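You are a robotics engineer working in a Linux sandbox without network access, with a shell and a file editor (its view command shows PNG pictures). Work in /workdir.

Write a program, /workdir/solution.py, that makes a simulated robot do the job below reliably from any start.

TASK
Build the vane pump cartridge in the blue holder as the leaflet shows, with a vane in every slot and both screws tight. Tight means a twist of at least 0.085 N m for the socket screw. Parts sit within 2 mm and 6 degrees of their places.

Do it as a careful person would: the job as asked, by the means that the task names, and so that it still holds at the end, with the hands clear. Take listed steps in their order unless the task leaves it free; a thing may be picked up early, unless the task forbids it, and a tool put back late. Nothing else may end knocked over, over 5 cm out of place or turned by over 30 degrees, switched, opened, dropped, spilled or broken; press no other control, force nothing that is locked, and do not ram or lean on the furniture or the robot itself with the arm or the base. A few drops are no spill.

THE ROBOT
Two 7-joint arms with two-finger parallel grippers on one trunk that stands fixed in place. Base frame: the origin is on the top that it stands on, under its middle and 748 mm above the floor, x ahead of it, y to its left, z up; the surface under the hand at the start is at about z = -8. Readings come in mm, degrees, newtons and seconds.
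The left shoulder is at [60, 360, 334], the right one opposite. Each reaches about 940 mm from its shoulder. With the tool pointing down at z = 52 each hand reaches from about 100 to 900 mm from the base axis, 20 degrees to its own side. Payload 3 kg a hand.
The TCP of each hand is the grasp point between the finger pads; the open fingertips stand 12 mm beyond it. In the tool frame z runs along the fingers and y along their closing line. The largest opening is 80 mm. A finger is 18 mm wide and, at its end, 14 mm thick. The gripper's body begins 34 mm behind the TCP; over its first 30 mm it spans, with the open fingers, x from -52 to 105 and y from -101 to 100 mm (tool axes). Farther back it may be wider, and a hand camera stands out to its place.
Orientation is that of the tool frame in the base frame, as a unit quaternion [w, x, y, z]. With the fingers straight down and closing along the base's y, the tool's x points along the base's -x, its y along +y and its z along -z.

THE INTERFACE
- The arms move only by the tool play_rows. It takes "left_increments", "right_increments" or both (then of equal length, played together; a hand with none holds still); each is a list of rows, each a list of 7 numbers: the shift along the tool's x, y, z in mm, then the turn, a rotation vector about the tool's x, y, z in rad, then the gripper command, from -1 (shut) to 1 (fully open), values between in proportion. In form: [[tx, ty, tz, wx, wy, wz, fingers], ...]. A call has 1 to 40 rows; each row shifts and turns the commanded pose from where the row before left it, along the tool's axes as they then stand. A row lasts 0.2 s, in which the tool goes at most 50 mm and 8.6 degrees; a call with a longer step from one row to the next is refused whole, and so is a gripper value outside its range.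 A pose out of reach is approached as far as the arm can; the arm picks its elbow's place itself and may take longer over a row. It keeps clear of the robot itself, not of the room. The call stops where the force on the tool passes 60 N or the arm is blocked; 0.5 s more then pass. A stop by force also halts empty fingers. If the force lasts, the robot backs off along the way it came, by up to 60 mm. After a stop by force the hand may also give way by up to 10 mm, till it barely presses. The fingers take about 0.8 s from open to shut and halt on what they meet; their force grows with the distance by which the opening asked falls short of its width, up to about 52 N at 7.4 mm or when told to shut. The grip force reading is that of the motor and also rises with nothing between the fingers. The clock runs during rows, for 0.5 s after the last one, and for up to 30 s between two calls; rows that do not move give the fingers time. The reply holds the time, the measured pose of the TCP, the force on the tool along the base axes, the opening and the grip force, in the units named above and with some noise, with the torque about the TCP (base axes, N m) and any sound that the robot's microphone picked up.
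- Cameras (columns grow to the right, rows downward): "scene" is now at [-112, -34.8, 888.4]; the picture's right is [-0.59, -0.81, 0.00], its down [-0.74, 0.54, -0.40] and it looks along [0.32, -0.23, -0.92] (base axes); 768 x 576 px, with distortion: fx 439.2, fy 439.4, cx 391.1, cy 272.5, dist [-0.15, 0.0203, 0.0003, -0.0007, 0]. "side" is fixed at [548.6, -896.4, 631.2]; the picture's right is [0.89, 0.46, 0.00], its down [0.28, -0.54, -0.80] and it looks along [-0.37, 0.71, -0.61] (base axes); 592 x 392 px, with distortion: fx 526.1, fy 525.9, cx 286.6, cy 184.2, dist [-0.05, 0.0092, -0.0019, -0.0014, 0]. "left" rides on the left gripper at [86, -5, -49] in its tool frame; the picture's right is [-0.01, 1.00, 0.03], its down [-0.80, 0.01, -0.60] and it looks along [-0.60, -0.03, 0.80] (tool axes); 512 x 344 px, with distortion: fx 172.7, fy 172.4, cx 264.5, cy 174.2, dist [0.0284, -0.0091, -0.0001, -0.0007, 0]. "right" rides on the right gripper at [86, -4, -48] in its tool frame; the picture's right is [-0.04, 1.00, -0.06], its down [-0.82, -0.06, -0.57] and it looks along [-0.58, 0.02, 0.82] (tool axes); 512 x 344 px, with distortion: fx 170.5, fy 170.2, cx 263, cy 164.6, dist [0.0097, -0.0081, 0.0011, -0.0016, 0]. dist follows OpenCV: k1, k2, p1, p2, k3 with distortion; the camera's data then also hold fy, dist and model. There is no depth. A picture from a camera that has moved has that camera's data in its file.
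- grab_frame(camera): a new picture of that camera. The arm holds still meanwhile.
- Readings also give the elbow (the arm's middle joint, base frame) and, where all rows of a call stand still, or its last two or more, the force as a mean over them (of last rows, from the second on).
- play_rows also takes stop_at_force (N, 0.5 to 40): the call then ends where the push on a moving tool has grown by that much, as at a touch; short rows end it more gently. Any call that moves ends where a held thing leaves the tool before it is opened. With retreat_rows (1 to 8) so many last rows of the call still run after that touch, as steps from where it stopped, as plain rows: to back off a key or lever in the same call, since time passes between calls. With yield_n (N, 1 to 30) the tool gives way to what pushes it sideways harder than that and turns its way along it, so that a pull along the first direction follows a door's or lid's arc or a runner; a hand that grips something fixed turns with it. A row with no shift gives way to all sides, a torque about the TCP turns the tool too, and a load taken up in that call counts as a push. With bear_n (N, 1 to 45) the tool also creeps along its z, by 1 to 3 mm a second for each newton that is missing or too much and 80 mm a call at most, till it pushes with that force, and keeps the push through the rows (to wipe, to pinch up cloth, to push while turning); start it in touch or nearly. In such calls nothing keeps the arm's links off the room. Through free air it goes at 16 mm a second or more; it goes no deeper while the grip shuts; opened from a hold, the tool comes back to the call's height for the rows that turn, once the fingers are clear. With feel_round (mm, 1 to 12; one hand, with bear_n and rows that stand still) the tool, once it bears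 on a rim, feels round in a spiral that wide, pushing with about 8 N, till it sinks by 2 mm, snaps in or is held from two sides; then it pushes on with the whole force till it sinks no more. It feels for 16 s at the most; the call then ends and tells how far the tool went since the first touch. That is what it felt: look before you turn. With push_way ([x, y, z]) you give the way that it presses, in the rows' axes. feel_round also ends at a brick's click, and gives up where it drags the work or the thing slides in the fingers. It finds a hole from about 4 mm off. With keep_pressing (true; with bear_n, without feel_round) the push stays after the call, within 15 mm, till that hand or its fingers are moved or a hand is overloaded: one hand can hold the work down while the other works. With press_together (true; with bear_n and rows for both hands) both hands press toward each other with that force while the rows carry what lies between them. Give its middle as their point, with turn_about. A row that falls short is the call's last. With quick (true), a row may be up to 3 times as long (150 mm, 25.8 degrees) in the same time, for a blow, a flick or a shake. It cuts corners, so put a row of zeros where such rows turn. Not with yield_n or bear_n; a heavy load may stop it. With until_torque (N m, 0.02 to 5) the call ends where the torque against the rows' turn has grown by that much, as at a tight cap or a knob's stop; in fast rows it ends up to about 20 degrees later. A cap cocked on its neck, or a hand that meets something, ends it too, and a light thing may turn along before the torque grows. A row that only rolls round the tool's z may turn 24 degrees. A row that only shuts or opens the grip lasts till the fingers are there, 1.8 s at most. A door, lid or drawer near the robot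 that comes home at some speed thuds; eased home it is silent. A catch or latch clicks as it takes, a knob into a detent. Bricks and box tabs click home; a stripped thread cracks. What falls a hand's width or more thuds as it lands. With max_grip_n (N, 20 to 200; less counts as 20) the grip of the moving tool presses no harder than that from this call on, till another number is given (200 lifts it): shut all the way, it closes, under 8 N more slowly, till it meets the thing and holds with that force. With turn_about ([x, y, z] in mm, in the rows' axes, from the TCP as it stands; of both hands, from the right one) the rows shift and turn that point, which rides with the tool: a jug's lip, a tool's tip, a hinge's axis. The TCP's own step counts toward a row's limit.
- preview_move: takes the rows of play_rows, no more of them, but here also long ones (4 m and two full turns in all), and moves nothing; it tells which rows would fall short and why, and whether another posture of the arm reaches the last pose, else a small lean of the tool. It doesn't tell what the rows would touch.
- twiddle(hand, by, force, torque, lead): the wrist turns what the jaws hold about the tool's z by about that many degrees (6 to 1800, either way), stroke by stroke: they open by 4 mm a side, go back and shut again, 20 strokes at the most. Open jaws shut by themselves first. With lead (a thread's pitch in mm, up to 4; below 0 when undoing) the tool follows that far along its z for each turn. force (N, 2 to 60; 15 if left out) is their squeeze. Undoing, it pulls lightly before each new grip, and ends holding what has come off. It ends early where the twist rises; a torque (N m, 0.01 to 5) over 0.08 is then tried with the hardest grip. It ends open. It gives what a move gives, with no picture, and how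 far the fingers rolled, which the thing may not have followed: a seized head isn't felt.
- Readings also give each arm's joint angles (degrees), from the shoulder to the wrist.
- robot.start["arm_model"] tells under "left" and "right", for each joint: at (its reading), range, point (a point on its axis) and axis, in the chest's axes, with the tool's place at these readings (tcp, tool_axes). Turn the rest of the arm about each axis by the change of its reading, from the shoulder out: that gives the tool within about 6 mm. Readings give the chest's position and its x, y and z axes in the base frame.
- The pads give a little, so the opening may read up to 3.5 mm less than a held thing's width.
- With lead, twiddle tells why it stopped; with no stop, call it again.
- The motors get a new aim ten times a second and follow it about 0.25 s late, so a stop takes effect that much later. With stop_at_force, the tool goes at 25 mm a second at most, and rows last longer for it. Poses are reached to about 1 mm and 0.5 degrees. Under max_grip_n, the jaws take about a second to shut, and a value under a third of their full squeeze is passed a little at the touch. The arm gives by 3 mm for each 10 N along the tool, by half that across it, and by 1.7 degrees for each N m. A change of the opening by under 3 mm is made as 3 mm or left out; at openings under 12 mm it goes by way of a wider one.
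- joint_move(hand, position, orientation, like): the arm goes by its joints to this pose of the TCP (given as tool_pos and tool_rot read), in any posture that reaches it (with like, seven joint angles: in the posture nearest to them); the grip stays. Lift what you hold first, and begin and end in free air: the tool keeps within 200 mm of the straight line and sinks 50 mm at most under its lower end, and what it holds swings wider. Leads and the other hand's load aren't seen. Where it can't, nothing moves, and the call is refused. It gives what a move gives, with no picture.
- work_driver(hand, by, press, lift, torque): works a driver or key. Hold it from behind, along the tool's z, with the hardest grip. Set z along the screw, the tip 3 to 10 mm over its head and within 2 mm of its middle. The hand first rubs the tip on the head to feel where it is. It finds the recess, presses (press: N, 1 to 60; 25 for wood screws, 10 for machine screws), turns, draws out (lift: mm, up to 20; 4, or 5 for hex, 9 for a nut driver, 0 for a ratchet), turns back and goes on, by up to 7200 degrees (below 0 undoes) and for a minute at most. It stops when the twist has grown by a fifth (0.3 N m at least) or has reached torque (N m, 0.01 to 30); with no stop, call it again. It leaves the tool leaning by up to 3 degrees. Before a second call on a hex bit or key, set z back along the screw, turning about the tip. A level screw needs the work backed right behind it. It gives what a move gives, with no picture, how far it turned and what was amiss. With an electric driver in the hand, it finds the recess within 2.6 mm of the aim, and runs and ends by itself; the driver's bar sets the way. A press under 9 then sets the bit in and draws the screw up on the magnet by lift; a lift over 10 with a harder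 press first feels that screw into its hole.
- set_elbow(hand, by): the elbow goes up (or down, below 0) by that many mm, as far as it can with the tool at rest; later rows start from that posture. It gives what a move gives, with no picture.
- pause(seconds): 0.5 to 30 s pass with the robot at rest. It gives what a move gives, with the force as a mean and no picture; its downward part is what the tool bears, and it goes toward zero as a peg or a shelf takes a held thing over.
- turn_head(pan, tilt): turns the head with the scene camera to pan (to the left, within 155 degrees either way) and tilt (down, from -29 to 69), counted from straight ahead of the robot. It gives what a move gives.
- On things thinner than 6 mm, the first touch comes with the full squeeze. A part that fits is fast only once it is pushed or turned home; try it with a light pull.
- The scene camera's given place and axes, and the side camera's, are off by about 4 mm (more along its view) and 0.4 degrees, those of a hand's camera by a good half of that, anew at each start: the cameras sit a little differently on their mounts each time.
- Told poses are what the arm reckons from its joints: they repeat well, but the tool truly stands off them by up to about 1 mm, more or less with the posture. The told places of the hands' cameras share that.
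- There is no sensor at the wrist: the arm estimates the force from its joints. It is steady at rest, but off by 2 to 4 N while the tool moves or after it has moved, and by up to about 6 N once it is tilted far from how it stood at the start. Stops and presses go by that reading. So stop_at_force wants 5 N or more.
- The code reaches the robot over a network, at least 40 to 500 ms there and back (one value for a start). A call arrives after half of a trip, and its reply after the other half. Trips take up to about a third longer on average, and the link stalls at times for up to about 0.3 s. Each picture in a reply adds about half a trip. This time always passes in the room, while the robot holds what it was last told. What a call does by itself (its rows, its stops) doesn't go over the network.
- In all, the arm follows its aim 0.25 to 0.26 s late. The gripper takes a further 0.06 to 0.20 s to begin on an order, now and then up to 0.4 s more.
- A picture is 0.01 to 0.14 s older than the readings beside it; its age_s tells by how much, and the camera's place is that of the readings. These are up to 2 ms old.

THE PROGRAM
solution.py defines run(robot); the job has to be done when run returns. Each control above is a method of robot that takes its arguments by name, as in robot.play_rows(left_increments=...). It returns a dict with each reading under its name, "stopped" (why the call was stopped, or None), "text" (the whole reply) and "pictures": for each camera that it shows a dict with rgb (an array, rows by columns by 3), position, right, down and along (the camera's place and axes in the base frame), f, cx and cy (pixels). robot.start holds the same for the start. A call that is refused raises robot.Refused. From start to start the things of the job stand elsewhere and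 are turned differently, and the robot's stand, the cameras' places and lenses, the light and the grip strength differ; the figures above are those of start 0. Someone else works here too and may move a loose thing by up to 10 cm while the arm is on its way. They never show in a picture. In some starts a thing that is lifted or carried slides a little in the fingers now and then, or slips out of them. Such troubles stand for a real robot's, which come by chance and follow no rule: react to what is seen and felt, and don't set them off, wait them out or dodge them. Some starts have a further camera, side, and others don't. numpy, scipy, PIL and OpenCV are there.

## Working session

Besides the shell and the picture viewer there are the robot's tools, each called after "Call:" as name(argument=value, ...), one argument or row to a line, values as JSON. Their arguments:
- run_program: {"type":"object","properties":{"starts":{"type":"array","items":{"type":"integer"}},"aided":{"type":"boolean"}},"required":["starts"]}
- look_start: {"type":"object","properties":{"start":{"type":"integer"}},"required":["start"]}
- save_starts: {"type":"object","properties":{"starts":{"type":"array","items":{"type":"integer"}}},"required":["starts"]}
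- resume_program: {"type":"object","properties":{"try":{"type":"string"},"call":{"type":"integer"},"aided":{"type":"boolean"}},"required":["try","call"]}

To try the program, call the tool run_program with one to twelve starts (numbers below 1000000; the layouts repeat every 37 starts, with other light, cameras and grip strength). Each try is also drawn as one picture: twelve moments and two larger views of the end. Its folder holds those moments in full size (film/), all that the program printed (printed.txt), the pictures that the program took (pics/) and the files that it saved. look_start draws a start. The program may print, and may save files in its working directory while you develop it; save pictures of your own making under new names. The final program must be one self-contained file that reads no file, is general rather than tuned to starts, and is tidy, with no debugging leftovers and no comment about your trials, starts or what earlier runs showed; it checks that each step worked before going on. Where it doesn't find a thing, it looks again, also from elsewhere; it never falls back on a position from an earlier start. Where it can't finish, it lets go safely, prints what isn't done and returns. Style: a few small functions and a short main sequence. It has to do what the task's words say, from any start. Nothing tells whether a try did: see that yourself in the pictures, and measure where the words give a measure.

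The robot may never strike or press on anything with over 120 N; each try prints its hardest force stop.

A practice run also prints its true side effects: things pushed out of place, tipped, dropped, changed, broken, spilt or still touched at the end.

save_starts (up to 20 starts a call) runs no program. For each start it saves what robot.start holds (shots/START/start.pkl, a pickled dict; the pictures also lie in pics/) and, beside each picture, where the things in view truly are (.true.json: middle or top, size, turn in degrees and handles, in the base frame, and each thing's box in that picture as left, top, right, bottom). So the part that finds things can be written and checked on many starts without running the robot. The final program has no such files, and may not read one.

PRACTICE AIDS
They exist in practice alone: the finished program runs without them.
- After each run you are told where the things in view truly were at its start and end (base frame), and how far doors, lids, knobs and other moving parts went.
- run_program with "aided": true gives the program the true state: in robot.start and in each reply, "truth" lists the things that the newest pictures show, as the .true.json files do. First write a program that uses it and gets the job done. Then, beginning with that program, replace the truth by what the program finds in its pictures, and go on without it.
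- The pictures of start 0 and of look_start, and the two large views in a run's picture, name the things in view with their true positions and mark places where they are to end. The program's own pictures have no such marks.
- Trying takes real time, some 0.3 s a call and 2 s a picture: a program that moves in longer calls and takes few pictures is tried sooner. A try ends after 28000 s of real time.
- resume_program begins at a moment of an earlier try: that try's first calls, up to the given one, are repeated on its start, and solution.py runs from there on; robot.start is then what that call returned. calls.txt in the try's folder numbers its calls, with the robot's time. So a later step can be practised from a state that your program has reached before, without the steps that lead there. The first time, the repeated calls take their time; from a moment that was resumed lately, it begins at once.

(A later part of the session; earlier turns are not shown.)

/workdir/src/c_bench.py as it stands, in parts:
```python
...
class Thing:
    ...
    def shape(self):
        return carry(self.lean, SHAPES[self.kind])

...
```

```bash
cd /workdir; sed -n 430,700p src/e_job.py
```

```text
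            arm.release()
            with suppress(Missing):
                arm.grasp(vane, 3)
            break
        push = arm.force[2]
        arm.move(frame(*next(shifts) if push > 4 else (0, 0), max(0.25 * (push - 9), -2)) @ arm.pose)
    return not arm.load


def seated(bench, arm, thing):
    """Checks a round part by sight and a slender one by touch. A vane is out of reach once it has dropped in."""
    if thing.store:
        return thing.parent.kind == "rotor" or feel_top(arm, thing)
    view = bench.look_at(arm, arm.pose)
    seen = fit([view], EDGES[thing.kind], thing.pose, range(6), (6, 4, 2, 1.5))[0]
    print(' seated', numbers(inverse(thing.pose) @ seen), length(carry(seen - thing.pose, EDGES[thing.kind][:, [0, 1, 5]]), axis=1).max().round(1))  # DEV
    return length(carry(seen - thing.pose, EDGES[thing.kind][:, [0, 1, 5]]), axis=1).max() < 6 and refresh(view, thing) > 0.4


def press_home(arm, home):
    """Presses ever harder. The arm gives sideways under the load, so each time it is led back over the hole."""
    start = arm.pose
    for force in (12, 19, 26, 33, 40, 45, 45, 45):
        if rise(arm.pose, home) > 0.7:
            back = (start - arm.pose)[:2, 3] + 0.15 * np.array(arm.force[:2])
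            arm.move(*[frame(*back) @ arm.pose] * 6, bear_n=force)
            print(' press', force, numbers(inverse(home) @ arm.pose)[:4], arm.force)  # DEV
    return rise(arm.pose, home) < 8


def feel_top(arm, thing):
    """Feels with the shut fingers whether a part stands in its seat. A dowel that stands proud is pushed on."""
    over, top = arm.pose, at_height(arm.pose, thing.points[:, 2].max() + 12)
    press_fit = (thing.kind, thing.parent.kind) == PRESS_FIT
    arm.set_fingers(0)
    if arm.width > 1:
        thing.seat = raised(thing.seat, rise(over, thing.pose) - HANDLING[thing.kind].height)
        arm.grasp(thing, arm.width)
        raise Trouble(f"the {thing.kind} has clung to the fingers")
    arm.move(raised(top, 18))
    there = arm.touch(raised(top, -6))
    print(' top', rise(arm.pose, top))  # DEV
    if press_fit:
        press_home(arm, raised(top, 0.5))
    proud = rise(arm.pose, top)
    arm.move(raised(over, 20))
    if press_fit and proud > 3:
        thing.seat = raised(thing.seat, proud)
        raise Trouble("a dowel does not go all the way in")
    return there and proud > -8


# ---------------------------------------------------------------- the job

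def regroup(bench, troubles):
    """Backs off after trouble and, if something was not where it was thought to be, finds out what has moved."""
    for arm in (bench.left, bench.right):
        if not arm.parked and arm.pose[2, 3] < bench.table + 70:
            arm.move(arm.pose @ frame(z=36), step=12)
    misses = sum(isinstance(trouble, Missing) for trouble in troubles)
    searching = any(thing.lost_at for thing in bench.things.values())
    if isinstance(troubles[-1], Missing) and misses > 2 * searching:
        bench.dead_ends.clear()
        survey(bench, loose(bench), misses > 1 and not searching)


def persist(bench, step, *arguments):
    """Does a step, and after trouble tries again."""
    troubles = []
    while len(troubles) < 14 and all(list(map(str, troubles)).count(str(last)) < 7 for last in troubles[-1:]):
        bench.leeway = min(6, 2 * sum(isinstance(trouble, Cramped) for trouble in troubles[1:]))
        try:
            if troubles:
                regroup(bench, troubles)
            return step(bench, *arguments)
        except (Trouble, bench.robot.Refused) as trouble:
            print(f"trouble: {trouble}")
            troubles.append(trouble)
            mark_state(bench, None)  # DEV
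    raise Trouble(troubles[-1])


def install(bench, thing, target):
    find_fallen(bench, thing, target)
    if thing.parent is not target.parent or all(distance(thing.seat, seat) > 3 for seat in target.seats):
        take(bench, thing, target)
        place(bench, thing, target)
        mark_state(bench, thing)  # DEV


def roomy_place(bench, vanes, handle, target):
    """A near place to which the block can slide, so that its first and last vanes, or all, are within reach."""
    def cost(vane, hinge, play=0):
        return planner.transfer(hinge @ frame(yaw=play) @ inverse(handle.seat) @ vane.seat, target).cost

    def safe_cost(vane, hinge):
        return np.mean([min(40, cost(vane, hinge, play)) for play in (-7, 0, 7)])

    block = handle.parent
    planner, body = Planner(bench, handle, block, *vanes), np.array([[[-70, -33, -10, 70, 33, 40]]])
    others = planner.points[planner.points[:, 2] < bench.table + 32]
    least = min(clearance(block.pose, body, others) - 1, 10)
    slides = [(0, 0, 0), *product(range(20, 161, 20), range(0, 360, 20), (0, -20, 20, -40, 40, -60, 60))]
    best = Move(np.inf, seat=block.pose)
    for way, heading, turn in sorted(slides, key=lambda slide: slide[0] + abs(slide[2])):
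        hinges = [frame(*polar(share * way, heading)) @ handle.pose @ frame(yaw=share * turn)
                  for share in (0.25, 0.5, 0.75, 1)]
        *poses, goal = hinges @ inverse(handle.seat)
        effort = (way > 0) * 2 + (way + abs(turn)) / 30
        if effort < best.cost - 3 and all(clearance(pose, body, others) > least for pose in (goal, *poses)):
            worst = safe_cost(vanes[0], hinges[-1])
            if effort + worst < best.cost:
                worst = max(worst, safe_cost(vanes[-1], hinges[-1]))
            total = effort + max([worst] + [min(18, cost(vane, hinges[-1])) for vane in vanes if worst < 18])
            if total < best.cost and planner.transfer(handle.pose, slid(handle, goal)).cost < np.inf:
                best = Move(total, seat=goal)
    print('roomy', numbers(inverse(block.pose) @ best.seat)[:4].round(), np.round(best.cost))  # DEV
    return best.seat


def slid(vane, goal):
    return Target(Thing("vane block", goal), [vane.seat], (30, 14))


def slide_block(bench, vane, goal):
    """Slides the vane block over the table, by one of its vanes."""
    block, seat = vane.parent, vane.seat
    if not fetch(bench, vane, slid(vane, goal), lift=False):
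        raise Cramped("no hand can slide the vane block")
    arm, hitch = vane.parent, vane.seat @ inverse(seat)
    ends = [arm.pose, at_height(goal @ inverse(hitch), arm.pose[2, 3])]
    with suppress(Slipped):
        arm.move(*arm.path([arm.bearing(pose, arm.flipped) for pose in ends]), stop_at_force=15)
    block.seat = at_height(upright(arm.pose @ hitch), bench.table)
    vane.parent, vane.seat, vane.lost_at = block, seat, None
    arm.release()
    arm.move(raised(arm.pose, 32), step=12)


def fill_slot(bench, vanes, target, start):
    """Puts in the first of these vanes. If need be, their block is slid out first, and back before the last one."""
    block = bench.things["vane block"]
    if all(vane.parent is block for vane in vanes):
        costs = [Planner(bench, vane).transfer(vane.pose, target).cost for vane in vanes]
        handle = vanes[np.argmin(costs)]
        goal, play = (start, 25) if len(vanes) == 1 else (block.pose, 5)
        if len(vanes) > 1 and max(costs[0], costs[-1]) > 12:
            goal = roomy_place(bench, vanes, handle, target)
        if length(numbers(inverse(block.pose) @ goal) * [1, 1, 0, 1.5, 0, 0]) > play:
            slide_block(bench, handle, goal)
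    install(bench, vanes[0], target)


def fill_slots(bench):
    block, slots = bench.things["vane block"], [frame(*polar(14.2, angle), 0, angle) for angle in SLOT_ANGLES]
    target, start = Target(bench.things["rotor"], turns(slots, 180), (48, 24, 21.5)), block.pose
    vanes = [thing for thing in bench.things.values() if thing.store and thing.store.parent is block]
    vanes = [v for v in vanes if v.parent is not target.parent]; start = bench.first_poses["vane block"][1]  # DEV
    if not vanes: return  # DEV
    handle = min(vanes, key=lambda vane: Planner(bench, vane).transfer(vane.pose, target).cost)
    vanes.sort(key=lambda vane: (vane is handle, -length(vane.pose[:3, 3] - bench.left.shoulder)))
    vanes.sort(key=lambda vane: vane.parent is block)  # DEV
    for done in range(len(vanes)):
        persist(bench, fill_slot, vanes[done:], target, start)


def turn_screw(bench, screw):
    """Makes one stroke with the key, unless that has tilted in the fingers. Tells whether the screw is tight."""
    key = bench.things["key"]
    find_fallen(bench, key)
    arm = take(bench, key, Target(screw, turns([frame(z=51)], 15), (26, 13)))
    aim(bench, arm, raised(stroke_poses(arm, screw)[0], 26), screw.parent)
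    in_hand(bench, key)  # DEV
    mark_state(bench, screw)  # DEV
    return key.square and stroke(bench, arm, stroke_poses(arm, screw))


def stroke_poses(arm, screw):
    """A clockwise roll of the hand on a screw: first about the key's tip, then, to centre that, about its own axis."""
    *tip, depth = -arm.load.seat[:3, 3]
    place = arm.bearing(raised(screw.pose, 51 + depth), arm.flipped)[:3]
    return [arm.at(*place, arm.side * roll) @ frame(*np.multiply(tip, roll > 0))
            for roll in range(120, -121, -60)]


def stroke(bench, arm, poses):
    """Sets the key on a screw and turns it slowly through the poses. Tells whether the screw is tight."""
    bench.travel(arm, raised(poses[0], 20))
    try:
        hover(arm, raised(poses[0], 11))
        arm.touch(raised(poses[0], -8), 6)
        for pose in poses[1:]:
            free = arm.move(at_height(pose, arm.pose[2, 3]), turn=3.1, bear_n=8, until_torque=TIGHT)
            print('' if free else ' STOP', round(rise(arm.pose, pose), 1), arm.twist, end=';')  # DEV
            arm.move(arm.pose @ EASED_OFF, bear_n=8)
            if not free and all(resists(arm) for _ in range(6)):
                return True
        return False
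    finally:
        print()  # DEV
        arm.move(at_height(arm.pose, poses[0][2, 3] + 26), step=6)


def resists(arm):
    """Turns the key on in small steps and eases it off. Tells if the twist rose. Noise may feign that now and then."""
    slack = arm.twist
    print(' s', arm.twist, end='')  # DEV
    for _ in range(7):
        if arm.twist < slack + TIGHT:
            arm.move(arm.pose @ frame(yaw=-1.5))
            print(' n', arm.twist, end='')  # DEV
    risen = arm.twist >= slack + TIGHT
    arm.move(arm.pose @ EASED_OFF)
    return risen


def put(bench, names, parent, seats, heights):
    for name in names:
        persist(bench, install, bench.things[name], Target(bench.things[parent], seats, heights))


def tighten_screws(bench):
    for name in SCREWS:
        if not any(persist(bench, turn_screw, bench.things[name]) for _ in range(35)):
            raise Trouble("a screw does not get tight")


def clear_hands(bench):
    """Puts down whatever is still held, and lifts both hands away from the work."""
    for thing in [arm.load for arm in (bench.left, bench.right) if arm.load]:
        for target in filter(None, (thing.kind in HANDLING and thing.store, free_spots(bench, thing))):
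            with suppress(Trouble, bench.robot.Refused):
                if thing.held:
                    place(bench, thing, target)
    for arm in (bench.left, bench.right):
        with suppress(Trouble):
            persist(bench, Bench.put_away, arm)


DOWELS, SCREWS = ["dowel 1", "dowel 2"], ["screw 2", "screw 1"]
STEPS = [
    ("find the parts", get_ready),
    ("port plate", put, ["port plate"], "holder", [frame(z=12)], (60, 44, 11, 0)),
    ("dowels", put, DOWELS, "port plate", turns([frame(*hole) for hole in DOWEL_HOLES], 15), (62, 14, 12)),
    ("rotor", put, ["rotor"], "holder", turns([frame(z=26)], 90), (48, 30, 0)),
    ("cam ring", put, ["cam ring"], "port plate", turns([frame(z=14)], 180), (48, 32, 0)),
    ("vanes", fill_slots),
    ("pressure plate", put, ["pressure plate"], "cam ring", turns([frame(z=24)], 180), (24, 8, 0)),
    ("screws", put, SCREWS, "pressure plate", turns([frame(*hole, -33) for hole in SCREW_HOLES], 15), (75, 45, 11)),
    ("tighten the screws", tighten_screws),
    ("put the key back", put, ["key"], "pin block", [frame(PIN_SEATS["key"], 0, 5, 90)], (40, 22, 0)),
]


def run(robot):
    bench = Bench(robot)
    for done, (_, step, *arguments) in enumerate(STEPS):
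        if skip(bench, done): continue  # DEV
        try:
            step(bench, *arguments)
        except (Trouble, robot.Refused) as trouble:
            print(f"stopped, as {trouble}; not done: {', '.join(name for name, *_ in STEPS[done:])}")
            break
    clear_hands(bench)
```

```bash
cd /workdir; cat src/d_find.py
```

```text
# ---------------------------------------------------------------- finding things

SURE = {"holder": 0.33, "vane block": 0.52, "pin block": 0.52, "port plate": 0.52, "pressure plate": 0.52,
        "cam ring": 0.42, "rotor": 0.42}  # the score from which a thing counts as found in an overview


def overviews(bench):
    """Pictures of the table from ever more places: first by the head, then by the right hand."""
    for arm in (bench.left, bench.right):
        bench.put_away(arm)
    for pan in (0, -35, 35):
        bench.robot.turn_head(pan=pan, tilt=69)
        view = View(bench.robot.grab_frame(camera="scene")["pictures"]["scene"])
        view.camera[:3, 3] += bench.scene_error
        view.links = bench.left.links() + bench.right.links()
        bench.first_view = bench.first_view or view
        yield view
    if len(bench.leaflet):
        bench.engage(bench.right, False)
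        for azimuth, roll in ((-90, 35), (-20, 35), (58, -20), (62, 65)):
            bench.travel(bench.right, bench.right.at(azimuth, 350, 340, roll))
            yield bench.right.look()


def survey(bench, names, thorough=False):
    """Finds roughly where the named things stand on the table. Looks on till it is sure of them all.

    A thing that has not been missed at its place keeps it, unless it is plainly seen elsewhere.
    """
    things = bench.things
    scores = {name: 0.9 * SURE[name] if name in things and not things[name].misses else 0.0 for name in names}

    def allowed(grid):
        x, y, _ = np.moveaxis(carry(inverse(bench.leaflet_foot), grid), -1, 0)
        free = (y < 0) | (abs(x) > 210 + y / 4)
        if name.endswith("block"):
            free &= length(grid - things["holder"].pose[:3, 3], axis=-1) < 420
        for other in ON_TABLE:
            if other != name and scores.get(other, 1) > SURE[other] and not things[other].lost_at:
                outside = abs(carry(inverse(things[other].pose), grid)) > abs(SHAPES[other]).max(0) + 5
                free &= outside[..., :2].any(-1)
        return free

    for view in overviews(bench):
        if not len(bench.leaflet):
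            bench.leaflet_foot, bench.leaflet = find_leaflet(view, bench.table)
        for name in names * bool(len(bench.leaflet)):
            score, pose = sweep([view], name, frame(250, -60, bench.table), 460, 2, allowed=allowed)
            if score > scores[name] and (scores[name] < SURE[name] or thorough):
                scores[name] = score
                things.setdefault(name, Thing(name, pose)).seat = right_way_round([view], name, pose)
        print('survey', {name[:5]: (round(float(scores[name]), 2), *numbers(things[name].seat)[[0, 1, 3]].astype(int).tolist()) for name in names if name in things})  # DEV
        if all(scores[name] > SURE[name] for name in names) and not thorough:
            return
    if not all(scores.values()):
        raise Trouble("the things on the table were not found")


def loose(bench):
    """The names of the things that stand on the table and can be moved."""
    return [name for name in ON_TABLE[1:] if not bench.things[name].parent and not bench.things[name].lost_at]


def stock(things):
    """Adds the parts that stand in the two blocks."""
    vanes = Target(things["vane block"], turns([frame(x, y, 5, 90) for x, y in VANE_SEATS], 180), (34, 9, 0))
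    pins = Target(things["pin block"], turns([frame(x, 0, 5, 90) for x in PIN_SEATS.values()], 30), (40, 22, 0))
    for i, seat in enumerate(vanes.seats[::2]):
        things[f"vane {i + 1}"] = Thing("vane", seat, vanes)
    for name, seat in zip(PIN_SEATS, pins.seats[::12]):
        things[name] = Thing(name.split()[0], seat, pins)


def find_everything(bench):
    for arm in (bench.right, bench.left):
        arm.park()
    if bench.right.twisted():
        bench.engage(bench.right, False)
    survey(bench, ON_TABLE)
    stock(bench.things)


def locate(view, name, guess):
    """Finds a thing closely, near a guess. Gives its pose and its support."""
    large = name.endswith("block")
    score, pose = sweep([view], name, guess, 25, 1.0, 14 if large else 180)
    pose, support = fit([view], EDGES[name], pose, range(4) if large else (0, 1, 3), (5, 3, 2, 1.5))
    print(' locate', name, round(score, 2), round(support, 2), 'moved', numbers(inverse(guess) @ pose)[:4])  # DEV
    return at_height(pose, guess[2, 3]) if large else right_way_round([view], name, pose), support


def refresh(view, thing):
    """Corrects the pose of a thing that is known closely. Gives its support."""
    pose, support = fit([view], EDGES[thing.kind], thing.pose, reaches=(4, 2, 1.5))
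    print(' mark', thing.kind, round(support, 2), numbers(inverse(thing.pose) @ pose)[[0, 1, 3]])  # DEV
    if support > 0.35:
        thing.seat = inverse(thing.parent.pose) @ pose if thing.parent else pose
    return support


def see_tip(view, key):
    """Corrects how the key sits in the fingers. It pivots there as it is worked."""
    depth = -key.seat[2, 3]
    tip, support = fit([view], KEY_TIP, view.hand @ frame(z=-depth), (0, 1), (8, 4, 2))
    x, y, _ = carry(inverse(view.hand), tip[:3, 3])
    print(' tip', np.array([x, y]), round(support, 2))  # DEV
    if support > 0.5:
        key.seat = frame(x, y, -depth, 0, np.degrees(-x / depth)) @ frame(yaw=numbers(key.seat)[3])
        key.square &= length([x, y]) < 4.5


def aim(bench, arm, above, thing):
    """Corrects a thing's pose by a picture from near a pose and, if in doubt, one from higher up. Gives the first."""
    view = bench.look_at(arm, above)
    if arm.load and arm.load.kind == "key":
        see_tip(view, arm.load)
    if thing.parent or thing.kind == "holder":
        for mark in dict.fromkeys([bench.things["holder"], thing]):
            refresh(view, mark)
        return view
    pose, support = locate(view, thing.kind, thing.pose)
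    if support < 0.5:
        wider = bench.look_at(arm, raised(above, 50))
        pose, support = max((pose, support), locate(wider, thing.kind, thing.pose), key=lambda find: find[1])
        pose = fit([view, wider], EDGES[thing.kind], pose)[0]
    if support < 0.42:
        thing.misses.append(thing.pose)
        raise Missing(f"the {thing.kind} is not where it was")
    thing.seat = pose
    return view


def which_plate(view, pose):
    """Tells the two plates apart by the height of the bore's rim."""
    flat, hubbed = (match_edges(view, view.camera, outline(circle(7), DARK, z), pose, 1.5)[3].mean() for z in (13, 25))
    print(' bore', round(flat, 2), round(hubbed, 2))  # DEV
    return "port plate" if flat > hubbed else "pressure plate"


def calibrate(bench, arm):
    """Finds how a hand's camera sits, from pictures of the pads and the holder. Gives how far off the holder was."""
    holder, points = bench.things["holder"], bench.obstacles()
    centre = holder.pose[:3, 3].copy()
    choices = [[frame(*centre, yaw) @ frame(x, 0, z, 0, pitch) for x, z in ((45, 160), (20, 86), (65, 86))]
               for yaw in range(0, 360, 15) for pitch in (0, 8, 16)]
    poses = min(choices, key=lambda poses: bench.strain(arm, False, poses, hand_boxes(0, 80), points) - 80 * poses[0][2, 2])
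    bench.engage(arm, False)
    views = []
    for pose, arm.opening in zip(poses, (0, 40, 80)):
        bench.travel(arm, pose)
        arm.set_fingers(arm.opening)
        views.append(arm.look())
    guess = sweep(views[:1], "holder", holder.pose, 35, 2.5, 14)[1]

    def sights(values):
        return [(view, view.camera @ frame(*values[4:]), *sight) for view in views for sight in
                ((EDGES["holder"], guess @ frame(*values[:4])), (pad_edges(view.width), view.hand @ PAD_FACE))]

    values, support = adjust(sights, [0.01] * 7 + [2] * 3, (14, 10, 6, 3, 1.5))
    print('calib', arm.name, numbers(poses[0])[4], numbers(guess @ frame(*values[:4]))[:4], values[4:], round(support, 2))  # DEV
    if support < 0.4:
        raise Trouble(f"the {arm.name} camera does not see the holder clearly")
    arm.correction, views[2].camera = frame(*values[4:]), views[2].camera @ frame(*values[4:])
    holder.seat = right_way_round(views[2:], "holder", guess @ frame(*values[:4]))
    return holder.seat[:3, 3] - centre


def get_ready(bench):
    """Finds all things, and makes the scene camera and the right arm agree with the left arm on their places."""
    find_everything(bench)
    bench.scene_error = persist(bench, calibrate, bench.left)
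    bench.table += bench.scene_error[2]
    bench.leaflet += bench.scene_error
    for name in ON_TABLE[1:]:
        bench.things[name].seat = frame(*bench.scene_error) @ bench.things[name].seat
    bench.right.bias = frame(*-persist(bench, calibrate, bench.right))
    bench.right.pose = bench.right.bias @ bench.right.pose
    bench.things["holder"].seat = bench.right.bias @ bench.things["holder"].seat
    bench.first_poses = {name: (thing.kind, thing.pose) for name, thing in bench.things.items()}


# ---------------------------------------------------------------- finding a fallen part

Find = namedtuple("Find", "rating kind parent seat")


def look_round(bench, centre, height):
    """Pictures of a place from up to four sides. Corrects the poses of the known things in them."""
    def room(pose):
        eye = pose @ arm.mount
        return min([110] + [distance(eye, other @ arm.mount) for other in chosen]) - 0.7 * length(eye[:2, 3] - centre)

    points, boxes = bench.obstacles(), hand_boxes(80, 80)
    stands = [frame(*centre, bench.table, yaw) @ frame(x, y, height + z) for yaw in range(0, 360, 30)
              for x, y, z in ((30, 0, 0), (5, 0, 0), (5, 0, 60), (-50, 0, 0), (10, 70, 0), (10, -70, 0))]
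    choices = [(arm, flipped, change, [pose for pose in stands if bench.strain(arm, flipped, [pose], boxes, points) < 3])
               for arm, flipped, change in bench.postures()]
    arm, flipped, _, stands = max(choices, key=lambda choice: len(choice[3]) - 8 * choice[2])
    bench.engage(arm, flipped)
    arm.opening, chosen, views = 80, [], []
    for _ in stands[:4]:
        chosen.append(max(stands, key=room))
    for pose in sorted(chosen, key=lambda pose: arm.bearing(pose, flipped)[3]):
        with suppress(OutOfReach):
            bench.travel(arm, pose)
            views.append(arm.look())
    for thing in bench.things.values():
        if views and not thing.parent and not thing.lost_at and length(thing.seat[:2, 3] - centre) < 280:
            score, pose = sweep(views, thing.kind, thing.seat, 25, 1.5, 180 if thing.kind in HANDLING else 14)
            if score > 0.35:
                thing.seat = fit(views, EDGES[thing.kind], pose)[0]
    return views


def blank_known(bench, views, level, rise):
    """Blanks out the robot, the leaflet and whatever else is known to rise so far above a level."""
    tops = [thing.points[thing.points[:, 2] > level + rise] for thing in bench.things.values() if not thing.lost_at]
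    tops += [points[points[:, 2] < top] for points in (MAST, *bench.bases) for top in (58, 120)]
    bodies = [np.vstack([top, top * [1, 1, 0] + [0, 0, level]]) for top in tops]
    bodies.append(bench.leaflet[bench.leaflet[:, 2] < 110])
    finger = box_corners(hand_boxes(80, 80)[:2])
    for view in views:
        view.blank_out([*bodies, carry(view.hand, finger), carry(view.hand, finger * [1, -1, 1])])


def spot(bench, views, kinds, centre, half):
    """The likely places of a fallen part, on the table and on top of other things, the best first."""
    def allowed(grid):
        fresh = np.all([length(grid[..., :2] - hit[:2, 3], axis=-1) > 20 for hit in hits], axis=0)
        return fresh & (level == bench.table or tops.query(grid[..., :2], distance_upper_bound=21)[0] < 20)

    points, finds = bench.obstacles(), []
    for view in views * (kinds[0] in ("vane", "screw", "key")):
        view.layers[0] += 1.8 * np.maximum(-0.1 - view.layers[1], 0)  # lets a dark part stand out on blue
    for level in bench.table + np.array([0, 13, 27, 51, 62] if len(views) > 1 else []):
        tops = spatial.KDTree(points[abs(points[:, 2] - level) < 5.5, :2])
        for kind in kinds:
            blank_known(bench, views, level, 6 if "vane" in kind else np.median(EDGES[kind][:, 5]) + 2)
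            hits = []
            for _ in range(2):
                score, pose = sweep(views, kind, frame(*centre, level), half, 1.25, allowed=allowed)
                if score < 0.15:
                    break
                hits.append(pose)
                pose = fit(views, EDGES[kind], pose, range(5 if kind.startswith("lying") else 6), (6, 4, 2, 1.5))[0]
                rating = score + evidence(views, EDGES[kind], pose) - 1.2 * (1 - pose[2, 2])
                finds.append(Find(rating, kind, None, right_way_round(views, kind, pose)))
    if kinds[0] in ROUNDS and len(views) > 1 and all(find.rating < 0.9 for find in finds):
        blank_known(bench, views, bench.table, 20)
        score, pose = find_wheel(views, kinds[0], [*centre, bench.table], half)
        finds.append(Find(2.5 * (score - 0.3), kinds[0], None, pose))
    known = [thing.pose for thing in bench.things.values() if not thing.lost_at]
    finds = [find for find in finds if all(distance(find.seat, pose) > 12 for pose in known)]
    finds.sort(key=lambda find: -find.rating)
    print(' spot', *[(round(float(f.rating), 2), f.kind, *(numbers(f.seat) - [0, 0, bench.table, 0, 0, 0]).round().astype(int).tolist()) for f in finds[:3]])  # DEV
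    return finds


def news(bench):
    """Compares the table with how it looked at first. Gives a function that tells how new it looks at points."""
    first, view = bench.first_view, next(overviews(bench))
    bodies = view.links + first.links
    for name, (kind, pose) in bench.first_poses.items():
        thing = bench.things[name]
        if thing.lost_at or distance(pose, thing.pose) > 10:
            bodies += [carry(pose, SHAPES[kind]), thing.points][:1 if thing.lost_at else 2]
    view.blank_out(bodies)
    far = carry(view.camera, 1e6 * np.c_[oblong(0.8, 0.8)[:4], np.ones(4)])
    head_turn = cv2.getPerspectiveTransform(*np.float32([first.project(far), view.project(far)]))
    before = cv2.warpPerspective(first.layers[0], head_turn, view.mask.shape[::-1])
    change = ndimage.gaussian_filter(np.log((view.layers[0] + 0.15) / (before + 0.15)), 1)
    specks = abs(change - ndimage.median_filter(change, 17)) * ndimage.minimum_filter(view.mask, 3)
    return lambda points: sample(ndimage.maximum_filter(specks, 3), view.project(points))


def leads(bench, thing, kinds, newness):
    """Where a fallen part may lie: where it fell, where the table looks new, what a hand's camera sees round it."""
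    grid = np.moveaxis(np.mgrid[-500:500:2, -500:500:2, :1], 0, -1)[:, :, 0] + [*thing.lost_at, bench.table + 4]
    scores = ndimage.gaussian_filter(newness(grid), 1) / (1 + length(grid[..., :2] - thing.lost_at, axis=-1) / 150)
    peaks = (scores == ndimage.maximum_filter(scores, 25)) & (newness(grid) > 0.12) & (bench.margin(grid) > 0)
    places = list(grid[peaks][np.argsort(-scores[peaks])[:4], :2])
    print(' leads', *[(*place[:2].astype(int).tolist(), round(float(newness(place[None])[0]), 2)) for place in grid[peaks][np.argsort(-scores[peaks])[:5]]])  # DEV
    yield from (*places[:1], np.array(thing.lost_at), *places[1:])
    for centre in np.vstack([[0, 0], polar(200, np.arange(0, 360, 60))]) + thing.lost_at:
        hints = spot(bench, look_round(bench, centre, 115), kinds, centre, 180)
        yield from (hint.seat[:2, 3] for hint in hints[:3] if hint.rating > 0.7)


def likely_seats(bench, thing, target):
    """The seats into which a slender part may have fallen. It hardly shows there, so they are rated by nearness."""
    def finds(target, reach, proud):
        return [Find(1.2 - length(seat_pose(target, seat)[:2, 3] - thing.lost_at) / reach, thing.part, target.parent,
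                     raised(seat, proud)) for seat in free_seats(bench, thing, target)]

    if not thing.store:
        return []
    return finds(thing.store, 80, 0) + (finds(target, 30, 0 if thing.part == "vane" else 9) if target else [])


def search(bench, thing, finds):
    """Looks closely at one likely place of a fallen part after the other. Gives the best find."""
    def change(pose, kind):
        return np.percentile(newness(carry(pose, SHAPES[kind])), 70)

    def trust(find):
        pose = seat_pose(find, find.seat)
        doubt = length(pose[:2, 3] - thing.lost_at) / 1000 + sum(distance(pose, miss) < 25 for miss in thing.misses) / 5
        return find.rating + min(0.8, 2 * change(pose, find.kind)) - doubt

    kinds = [kind for kind in EDGES if kind == thing.part or kind in FALLS and FALLS[kind].part == thing.part]
    newness, checked = news(bench), []
    moved = [name for name in loose(bench) if name in ROUNDS and change(bench.things[name].pose, name) > 0.15]
    print(' change', *[(name[:5], round(float(change(bench.things[name].pose, name)), 2)) for name in loose(bench)])  # DEV
    if moved:
        survey(bench, moved)
        newness = news(bench)
    for place in leads(bench, thing, kinds, newness):
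        if all(length(place - other) > 20 for other in checked):
            checked.append(place)
            finds += spot(bench, look_round(bench, place, 85), kinds, place, 15 + abs(EDGES[kinds[-1]][:, 0]).max())
            if max(map(trust, finds), default=0) > max(1.05, 1.35 - 0.05 * len(checked)):
                break
    if max(map(trust, finds), default=0) < 0.8:
        raise Trouble(f"the {thing.part} has fallen and is not found")
    print(' trust', round(max(map(trust, finds)), 2))  # DEV
    return max(finds, key=trust)


def find_fallen(bench, thing, target=None):
    """Finds where and how a part lies, if it is lost. It is no longer so if it stands on the table or in a seat."""
    if not thing.lost_at:
        return
    _, thing.kind, thing.parent, found = search(bench, thing, likely_seats(bench, thing, target))
    level = found[2, 2] > np.cos(np.radians(9))
    heights = carry(found, SHAPES[thing.kind])[:, 2]
    foot = heights.mean() - SHAPES[thing.kind][:, 2].mean() if level else heights.min()
    on_table = not thing.parent and foot < bench.table + 4
    middle = carry(found, [0, 0, SHAPES[thing.kind][:, 2].max() / 2])
    thing.seat = frame(*middle[:2], bench.table if on_table else foot, numbers(found)[3])
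    thing.lean = frame() if level else inverse(thing.seat) @ found
    thing.square = level and (thing.kind in FALLS or on_table or bool(thing.parent))
    if thing.square and thing.kind not in FALLS:
        thing.lost_at = None
    fallen(bench, thing)  # DEV
```

```bash
cd /workdir; cat dev/mk.sh dev/st.sh dev/lg.sh dev/sum.sh; cat dev/tail.py; ls runs 2>/dev/null | tail -5; ls
```

```text
#!/bin/bash
cd /workdir; cat src/[a-z]_*.py > solution.py; [ "$1" = final ] || cat dev/tail.py $1 >> solution.py; python3 -c "import ast;ast.parse(open('solution.py').read())"; wc -l solution.py
#!/bin/bash
# st.sh RUN N : embed saved state for resuming
cd /workdir; python3 -c "
import glob
f=glob.glob('runs/$1*/s%04d.pkl'%$2)[0]
open('solution.py','a').write('\nSTATE=%r\nSTATE_N=$2\n'%open(f,'rb').read())"
#!/bin/bash
# lg.sh RUNDIR from to : short call log
awk -v a=$2 -v b=$3 '$1>=a && $1<=b' /workdir/runs/$1*/log.txt | sed -E "s/play_rows //;s/_increments//;s/'//g;s/stopped: stopped in row [0-9]+ \([a-z]+ hand\): //;s/the force on the tool changed by as much.*/FORCE/;s/stop_at_force/saf/;s/; the commanded.*//;s/ +/ /g;s/\{every row.*/ok/" | { [ "$4" = j ] && cat || sed -E 's/\[([-0-9.]+, ){6}[-0-9.]+\] //'; } | cut -c1-${5:-210}
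#!/bin/bash
for d in /workdir/runs/$1*; do echo "== ${d##*/} $(tail -1 $d/out.txt)"; grep -E "${2:-trouble|EXC|HARD|FALLEN|HEARD|not done|roomy \[[^]]*[1-9]}" $d/out.txt | sed -E 's/ +/ /g;s/([0-9]\.[0-9])[0-9]+/\1/g;s/trouble: //' | cut -c1-${3:-160} | uniq -c | sed -E 's/^ *1 //;s/^ *([0-9]+) /\1x /' | head -${4:-14}; done


# ================= dev only
import pickle, time, sys, traceback
np.set_printoptions(suppress=True, precision=1, linewidth=200)
_run = run
T0 = time.time(); LIMIT = 6600; FUSE = []; DROPS = {}; RNG = np.random.default_rng(0)
_grasp = Arm.grasp
def _grasp2(self, thing, *a):
    _grasp(self, thing, *a)
    FUSE.clear()
    name = next(k for k, t in _B[0].things.items() if t is thing)
    if name in DROPS and not any(f.name == 'slide_block' for f in traceback.extract_stack()): FUSE.append(DROPS.pop(name))
Arm.grasp = _grasp2
class _R:
    def __init__(s, r):
        s._r = r; s.start = r.start; s.Refused = r.Refused; s.n = 0; s.log = open('log.txt', 'w'); s.truth = None
    def __getattr__(s, k):
        f = getattr(s._r, k)
        def g(**a):
            s.n += 1
            if time.time() - T0 > LIMIT: raise SystemError('dev time limit')
            key = next((x for x in a if x.endswith('increments')), None); drop = False
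            if k == 'play_rows' and FUSE and _B and getattr(_B[0], key.split('_')[0]).load:
                if len(a) > 1: FUSE.clear()
                elif FUSE[0] < len(a[key]):
                    w = getattr(_B[0], key.split('_')[0]).width; i = FUSE.pop(); drop = True
                    a[key] = [row[:6] + [min(1, (w + 14) / 40 - 1) if j >= i else row[6]] for j, row in enumerate((a[key] + [[0] * 7] * 3)[:i + 3])]
                else: FUSE[0] -= len(a[key])
            r = f(**a)
            if drop: r['stopped'] = 'the held thing left the tool (forced)'
            h = 'left' if 'left_increments' in a or a.get('hand') == 'left' else 'right'
            o = {x: (len(y) if x.endswith('increments') else y) for x, y in a.items()}
            extra = {x: y for x, y in r.items() if not x.startswith(('left_', 'right_', 'chest', 'head', 'pictures', 'text', 'clock', 'truth', 'stops so far', 'stopped in', 'left joints', 'right joints')) and y is not None}
            print(s.n, r.get('clock'), k, o, *[r.get(h + x, '') for x in ('_tool_pos', '_force', '_width', '_joint angles')], extra, r['text'][:300] if k == 'preview_move' else '', file=s.log, flush=True)
            if 'feel_round' in a or k in ('work_driver', 'twiddle'): print('  #%d' % s.n, k, (r['stopped'] or '')[-110:][:60], r.get('turned'))
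            for x in r:
                if 'leant' in x or 'passed its limit' in x: print('  #%d HARD' % s.n, x[:50])
            if r.get('heard'): print('  #%d HEARD' % s.n, r['heard'])
            if r.get('truth'): s.truth = r['truth']
            s.last = r
            return r
        return g
_look = Arm.look
def _look2(self):
    v = _look(self)
    r = self.robot
    pickle.dump(dict(r.last, camera=v.camera, hand=self.pose, width=self.width, things={k: t.pose for k, t in _B[0].things.items()}), open('v%04d.pkl' % r.n, 'wb'))
    print('#%d' % r.n, end='')
    return v
Arm.look = _look2
_B = []
_init = Bench.__init__
def _init2(self, robot):
    if STATE:
        self.robot = robot
        for n in ('left', 'right'):
            a = Arm.__new__(Arm); a.robot = robot; a.name = n; setattr(self, n, a)
    else:
        _init(self, robot)
    _B.append(self)
Bench.__init__ = _init2
def run(robot):
    t = time.process_time()
    r = _R(robot)
    try:
        _run(r)
    except Exception:
        print("EXC", " < ".join(f.name + ":%d" % f.lineno for f in traceback.extract_tb(sys.exc_info()[2])[::-1]), repr(sys.exc_info()[1]))
    print('calls', r.n, 'cpu', round(time.process_time() - t))

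STATE = None
def mark_state(b, thing):
    r = b.robot
    names = {id(t): k for k, t in [*b.things.items(), ('left', b.left), ('right', b.right)]}
    arms = {a.name: {k: names.get(id(v)) if k == 'load' else v for k, v in vars(a).items() if k != 'robot'} for a in (b.left, b.right)}
    pickle.dump(dict(arms=arms, bench={k: {x: y for x, y in vars(v).items() if x != 'mask'} if k == 'first_view' else v for k, v in vars(b).items() if k not in ('robot', 'left', 'right', 'things', 'dead_ends')},
                     things={k: dict({x: y for x, y in vars(t).items() if x != 'store'}, parent=names.get(id(t.parent))) for k, t in b.things.items()}), open('s%04d.pkl' % r.n, 'wb'))
    if r.truth and thing:
        c = thing.pose[:3, 3]; key = thing.kind.split()[0]
        t = min([t for t in r.truth if key in t['name']] or [None], key=lambda t: t and length(t['centre'][:2] - c[:2]))
        if t: print(' TRUE', r.n, np.array(t['centre'][:2]) - c[:2], round(t['foot_top_z'][0] - c[2], 1), t['tilt'])
def skip(b, i):
    if i == 0: return restore(b)
    if i < getattr(b, 'stage', 0): return True
    b.stage = i; mark_state(b, None)
def restore(b):
    if not STATE: return False
    d = pickle.loads(STATE)
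    vars(b).update(d['bench'], leeway=0, dead_ends=[], first_view=View.__new__(View)); vars(b.first_view).update(d['bench']['first_view'])
    b.things = {k: Thing(t['kind'], t['seat']) for k, t in d['things'].items()}
    stock(b.things)
    for a in (b.left, b.right): a.bias = np.eye(4); vars(a).update(d['arms'][a.name]); a.load = b.things.get(a.load)
    for k, t in d['things'].items(): vars(b.things[k]).update(t, parent=dict(b.things, left=b.left, right=b.right).get(t['parent']))
    for t in b.things.values():
        if vars(t).pop('fallen', 0): t.lose()
    b.bases = [ARM_BASE + a.shoulder * [1, 1, 0] for a in (b.left, b.right)]
    b.robot.n = STATE_N
    b.left.ready, b.left.rest, b.right.rest = frame(318, -9, 400), frame(400, 190, 700), frame(330, -330, 620)
    return True
_print = print
_out = open('out.txt', 'w')
def print(*a, **k):
    _print(*a, **{'file': _out, 'flush': True, **k})
def in_hand(b, thing):
    r = b.robot
    if r.truth:
        c = carry(thing.pose, [0, 0, SHAPES[thing.kind][:, 2].max() / 2]); key = thing.kind.split()[0]
        t = min([t for t in r.truth if key in t['name']] or [None], key=lambda t: t and length(t['centre'] - c))
        if t: print(' INHAND', (np.array(t['centre']) - c) @ thing.parent.pose[:3, :3], t['tilt'])
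def fallen(b, thing):
    r = b.robot
    c = carry(thing.pose, [0, 0, thing.shape[:, 2].max() / 2]); key = (FALLS[thing.kind].part if thing.kind in FALLS else thing.kind).split()[0]
    t = min([t for t in r.truth or [] if key in t['name']] or [None], key=lambda t: t and length(t['centre'] - c))
    print('FALLEN', thing.kind, r.n, (numbers(thing.pose)[:4] - [0, 0, b.table, 0]).round(), 'sq' if thing.square else numbers(thing.lean)[4:].round(), *(('err', (t['centre'] - c).round(), t['tilt']) if t else ()))
058_start207
058_start211
058_start213
058_start215
058_start218
dev
out
pics
runs
shots
solution.py
src
src_ctx10
src_ctx4
src_ctx5
src_ctx8
src_old
start0
```

```bash
cd /workdir; dev/sum.sh 058_start213 "trouble|EXC|HARD|FALLEN|HEARD|not done|plan key" 160 24; grep -n "HARD" runs/058_start213/out.txt | cut -c1-200 | head -3; echo; grep -n -E "survey|trouble|leads|spot|change|plan cam|locate cam" runs/058_start218/out.txt | cut -c1-260 | head -30
```

```text
== 058_start213 calls 790 cpu 38
the left hand finds no way to [ 268. -205. 93.]
plan key 5.4 ('right', False, [0.0, 0.0, 0.0, 0.0])
3x the right hand finds no way to [ 258. -185. 169.]
7x the key cannot be put down
stopped, as the key cannot be put down; not done: tighten the screws, put the key back

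1:survey {'holde': (0.48, 228, -174, -44), 'vane ': (0.69, 280, -340, -36), 'pin b': (0.77, 392, -168, -40), 'port ': (0.75, 156, 100, -5), 'press': (0.58, 278, -22, -75), 'cam r': (0.6, -64, -92, -50), 'rotor': (0.55, 92, -12, 20)}
43: change ('vane ', 0.02) ('pin b', 0.05) ('press', 0.03) ('cam r', 0.02)
44: leads (201, 27, 0.93) (101, 15, 0.2) (457, -197, 0.21) (215, -145, 0.14) (407, -169, 0.17)
45:#158#161#164#167 spot (1.61, 'rotor', 195, 25, 0, -45, 0, 0)
57:plan cam ring inf False
58:plan cam ring 9.4 ('right', False, [0.0, 0.0, 140.0, 0.0])
59:#200 locate cam ring 0.17 0.29 moved [-26.9   4.    0.   24.2]
60:#204 locate cam ring 0.18 0.35 moved [-28.6   5.5   0.   52.1]
61:trouble: the cam ring is not where it was
62:survey {'vane ': (0.69, 288, -340, -36), 'pin b': (0.77, 400, -168, -40), 'press': (0.59, 286, -22, -75), 'cam r': (0.34, -78, -44, -50)}
63:survey {'vane ': (0.69, 288, -340, -36), 'pin b': (0.77, 400, -168, -40), 'press': (0.59, 286, -22, -75), 'cam r': (0.45, -74, -42, -50)}
64:plan cam ring inf False
65:plan cam ring inf False
67: change ('vane ', 0.03) ('pin b', 0.05) ('press', 0.04)
68: leads (-108, -92, 0.43) (-92, -52, 0.38) (101, 15, 0.2) (-28, 41, 0.14) (174, -164, 0.21)
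69:#233 spot
70: spot
71: spot
72:#242#245#248#251 spot (0.22, 'cam ring', 103, 29, 46, -176, 81, 0)
73: spot
74: spot
75:#259#262#265 spot (0.52, 'cam ring', -52, -86, 27, 144, 73, 0) (0.28, 'cam ring', 222, -153, 26, 58, -2, 0) (0.26, 'cam ring', 203, -144, 28, 86, -2, -2)
76:#278 spot
77: spot
78: spot
79: spot
80: spot
81:trouble: the cam ring has fallen and is not found
82: change ('vane ', 0.03) ('pin b', 0.05) ('press', 0.03)
83: leads (-108, -92, 0.46) (-92, -52, 0.37) (-32, -60, 0.18) (99, 15, 0.21) (-270, 53, 0.12)
```

```bash
cd /workdir; sed -n 64,67p runs/058_start218/out.txt | cut -c1-250; dev/lg.sh 058_start218 196 240 | cut -c1-170; ls runs/058_start218 | grep -v -E "^[vs][0-9]" | head -20; ls runs/058_start218/pics | head -60 | tr '\n' ' '
```

```text
plan cam ring inf False
plan cam ring inf False
drag 29.2 ('right', False, array([  9.7, -18.8,  38.4, 137.7, -32.2,   0. ]), array([-20. , -34.6]))
 change ('vane ', 0.03) ('pin b', 0.05) ('press', 0.04)
196 None preview_move {right: 33} ok
197 280.7 {right: 33} [-53.0, -90.8, 52.1] [-0.3, 2.2, 1.5] 72.0 {} 
198 282.6 set_elbow {hand: right, by: 200} [-53.0, -90.3, 52.3] [-0.4, 0.9, 1.2] 72.0 {right hand out of reach, approached as far as the arm can: row 1} 
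199 283.4 {right: 1} [-55.2, -92.6, 53.2] [-0.2, 0.9, -0.2] 72.0 {} 
200 None grab_frame {camera: right} {taken: } 
201 None preview_move {right: 5} ok
202 285.9 {right: 5} [-56.1, -93.1, 104.3] [-1.1, -1.0, 1.1] 72.0 {} 
203 286.9 set_elbow {hand: right, by: 200} [-56.2, -93.2, 104.3] [-1.5, 0.0, 1.1] 72.0 {right hand out of reach, approached as far as the arm can: row 1} 
204 None grab_frame {camera: right} {taken: } 
205 None preview_move {right: 18} ok
206 295.2 {right: 36} [380.9, -299.6, 399.6] [-0.6, -0.5, 0.7] 72.0 {} 
207 296.9 {right: 6} [330.4, -332.0, 619.9] [-0.3, -0.1, 1.3] 72.0 {} 
208 298.0 turn_head {pan: 0, tilt: 69} [330.4, -332.1, 619.7] [0.0, 0.9, 0.9] 72.0 {} 
209 None grab_frame {camera: scene} {taken: } 
210 302.1 turn_head {pan: -35, tilt: 69} [330.4, -332.1, 619.7] [0.0, 1.2, 0.8] 72.0 {} 
211 None grab_frame {camera: scene} {taken: } 
212 309.0 {right: 5} [378.9, -299.9, 399.2] [-0.4, 1.2, 1.9] 72.0 {} 
213 310.8 {right: 3} [379.1, -299.8, 399.4] [-0.3, 1.2, 1.5] 0.0 {} 
214 None preview_move {right: 35} ok
215 319.3 {right: 34} [-80.6, -76.4, 61.9] [-0.9, 1.8, 0.9] 0.0 {} 
216 321.2 set_elbow {hand: right, by: 200} [-80.9, -76.9, 61.3] [-0.1, -0.8, 1.8] 0.0 {right hand out of reach, approached as far as the arm can: row 1} 
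217 322.0 {right: 1} [-82.8, -77.7, 61.6] [0.9, -0.7, 2.4] 0.0 {} 
218 325.0 {right: 12, saf: 8} [-81.5, -62.5, 36.9] [0.6, 0.8, 1.9] 0.0 {stopped: "stopped in row 12 (right hand): FORCE
219 328.4 {right: 14, bear_n: 7} [-100.2, -95.0, 36.8] [1.5, 3.0, 15.0] 0.0 {} 
220 329.8 {right: 4} [-102.7, -116.2, 66.9] [0.1, 0.2, 1.2] 0.0 {} 
221 None preview_move {right: 19} ok
222 340.3 {right: 37} [382.3, -297.0, 399.7] [-2.3, 0.6, 0.5] 0.0 {} 
223 341.6 set_elbow {hand: right, by: 200} [382.0, -297.2, 399.5] [0.1, 0.9, 0.0] 0.0 {right hand out of reach, approached as far as the arm can: row 1} 
224 342.4 {right: 1} [380.5, -299.6, 399.4] [-0.4, 1.4, -0.2] 0.0 {} 
225 344.3 {right: 6} [330.4, -332.1, 620.0] [1.6, -0.4, -0.2] 0.0 {} 
226 345.8 turn_head {pan: 0, tilt: 69} [330.8, -331.4, 620.5] [1.5, 0.8, 0.6] 0.0 {} 
227 None grab_frame {camera: scene} {taken: } 
228 348.9 {right: 5} [381.1, -301.1, 399.6] [-1.1, 0.7, 0.2] 0.0 {} 
229 None preview_move {right: 23} ok
230 358.6 {right: 40} [-123.7, -160.6, 155.5] [2.1, 0.7, 0.6] 80.0 {} 
231 360.2 {right: 5} [-104.0, -122.1, 78.9] [0.7, 1.2, 0.3] 80.0 {} 
232 361.9 set_elbow {hand: right, by: 200} [-104.0, -122.5, 79.2] [-1.4, 0.8, 0.8] 80.0 {right hand out of reach, approached as far as the arm can: row 1} 
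233 None grab_frame {camera: right} {taken: } 
234 None preview_move {right: 26} ok
235 374.4 {right: 40} [253.4, -113.6, 352.3] [-0.5, 1.7, 0.5] 80.0 {} 
236 377.4 {right: 12} [379.7, -299.8, 401.2] [-1.2, 1.2, -0.5] 80.0 {} 
237 379.2 set_elbow {hand: right, by: 200} [379.7, -299.9, 401.1] [-1.1, -0.9, 1.8] 80.0 {right hand out of reach, approached as far as the arm can: row 1} 
238 381.0 {right: 6} [330.7, -330.6, 620.3] [0.3, -0.3, 0.2] 80.0 {} 
239 382.7 {right: 5} [379.8, -300.1, 398.7] [-1.1, 0.8, 1.6] 80.0 {} 
240 None preview_move {right: 23} ok
calls.txt
film
film.png
log.txt
out.txt
pics
printed.txt
solution.py
000_left.json 000_left.png 000_right.json 000_right.png 000_scene.json 000_scene.png 000_side.json 000_side.png 005_scene.json 005_scene.png 012_left.json 012_left.png 016_left.json 016_left.png 021_left.json 021_left.png 031_right.json 031_right.png 035_right.json 035_right.png 040_right.json 040_right.png 049_left.json 049_left.png 066_left.json 066_left.png 087_left.json 087_left.png 090_left.json 090_left.png 101_left.json 101_left.png 124_left.json 124_left.png 134_left.json 134_left.png 160_left.json 160_left.png 181_scene.json 181_scene.png 185_left.json 185_left.png 188_left.json 188_left.png 192_left.json 192_left.png 195_left.json 195_left.png 198_left.json 198_left.png 208_left.json 208_left.png 221_left.json 221_left.png 232_right.json 232_right.png 236_right.json 236_right.png 241_scene.json 241_scene.png 
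```

```bash
cd /workdir; ls runs/058_start218/pics/*.png | sed -n 28,42p | xargs -n1 basename | tr '\n' ' '; cat > dev/m1.py <<'E'
import sys,cv2,numpy as np,glob
run=sys.argv[1]; ims=[]
for n in sys.argv[2:]:
    im=cv2.imread(glob.glob(f'/workdir/runs/{run}*/pics/{n}*.png')[0]); ims.append(cv2.resize(im,(640,int(640*im.shape[0]/im.shape[1]))))
h=max(i.shape[0] for i in ims); ims=[np.pad(i,((0,h-i.shape[0]),(0,0),(0,0))) for i in ims]
if len(ims)%2: ims.append(ims[0]*0)
cv2.imwrite('/workdir/out/m1.png',np.vstack([np.hstack(ims[i:i+2]) for i in range(0,len(ims),2)]))
E
python3 dev/m1.py 058_start218 005 241 236 $(ls runs/058_start218/pics/*scene.png | sed -n 6p | xargs -n1 basename | cut -c1-3)
```

```text
232_right.png 236_right.png 241_scene.png 243_scene.png 261_scene.png 267_right.png 278_right.png 281_right.png 284_right.png 287_right.png 296_left.png 299_left.png 302_left.png 316_left.png 321_scene.png 
```

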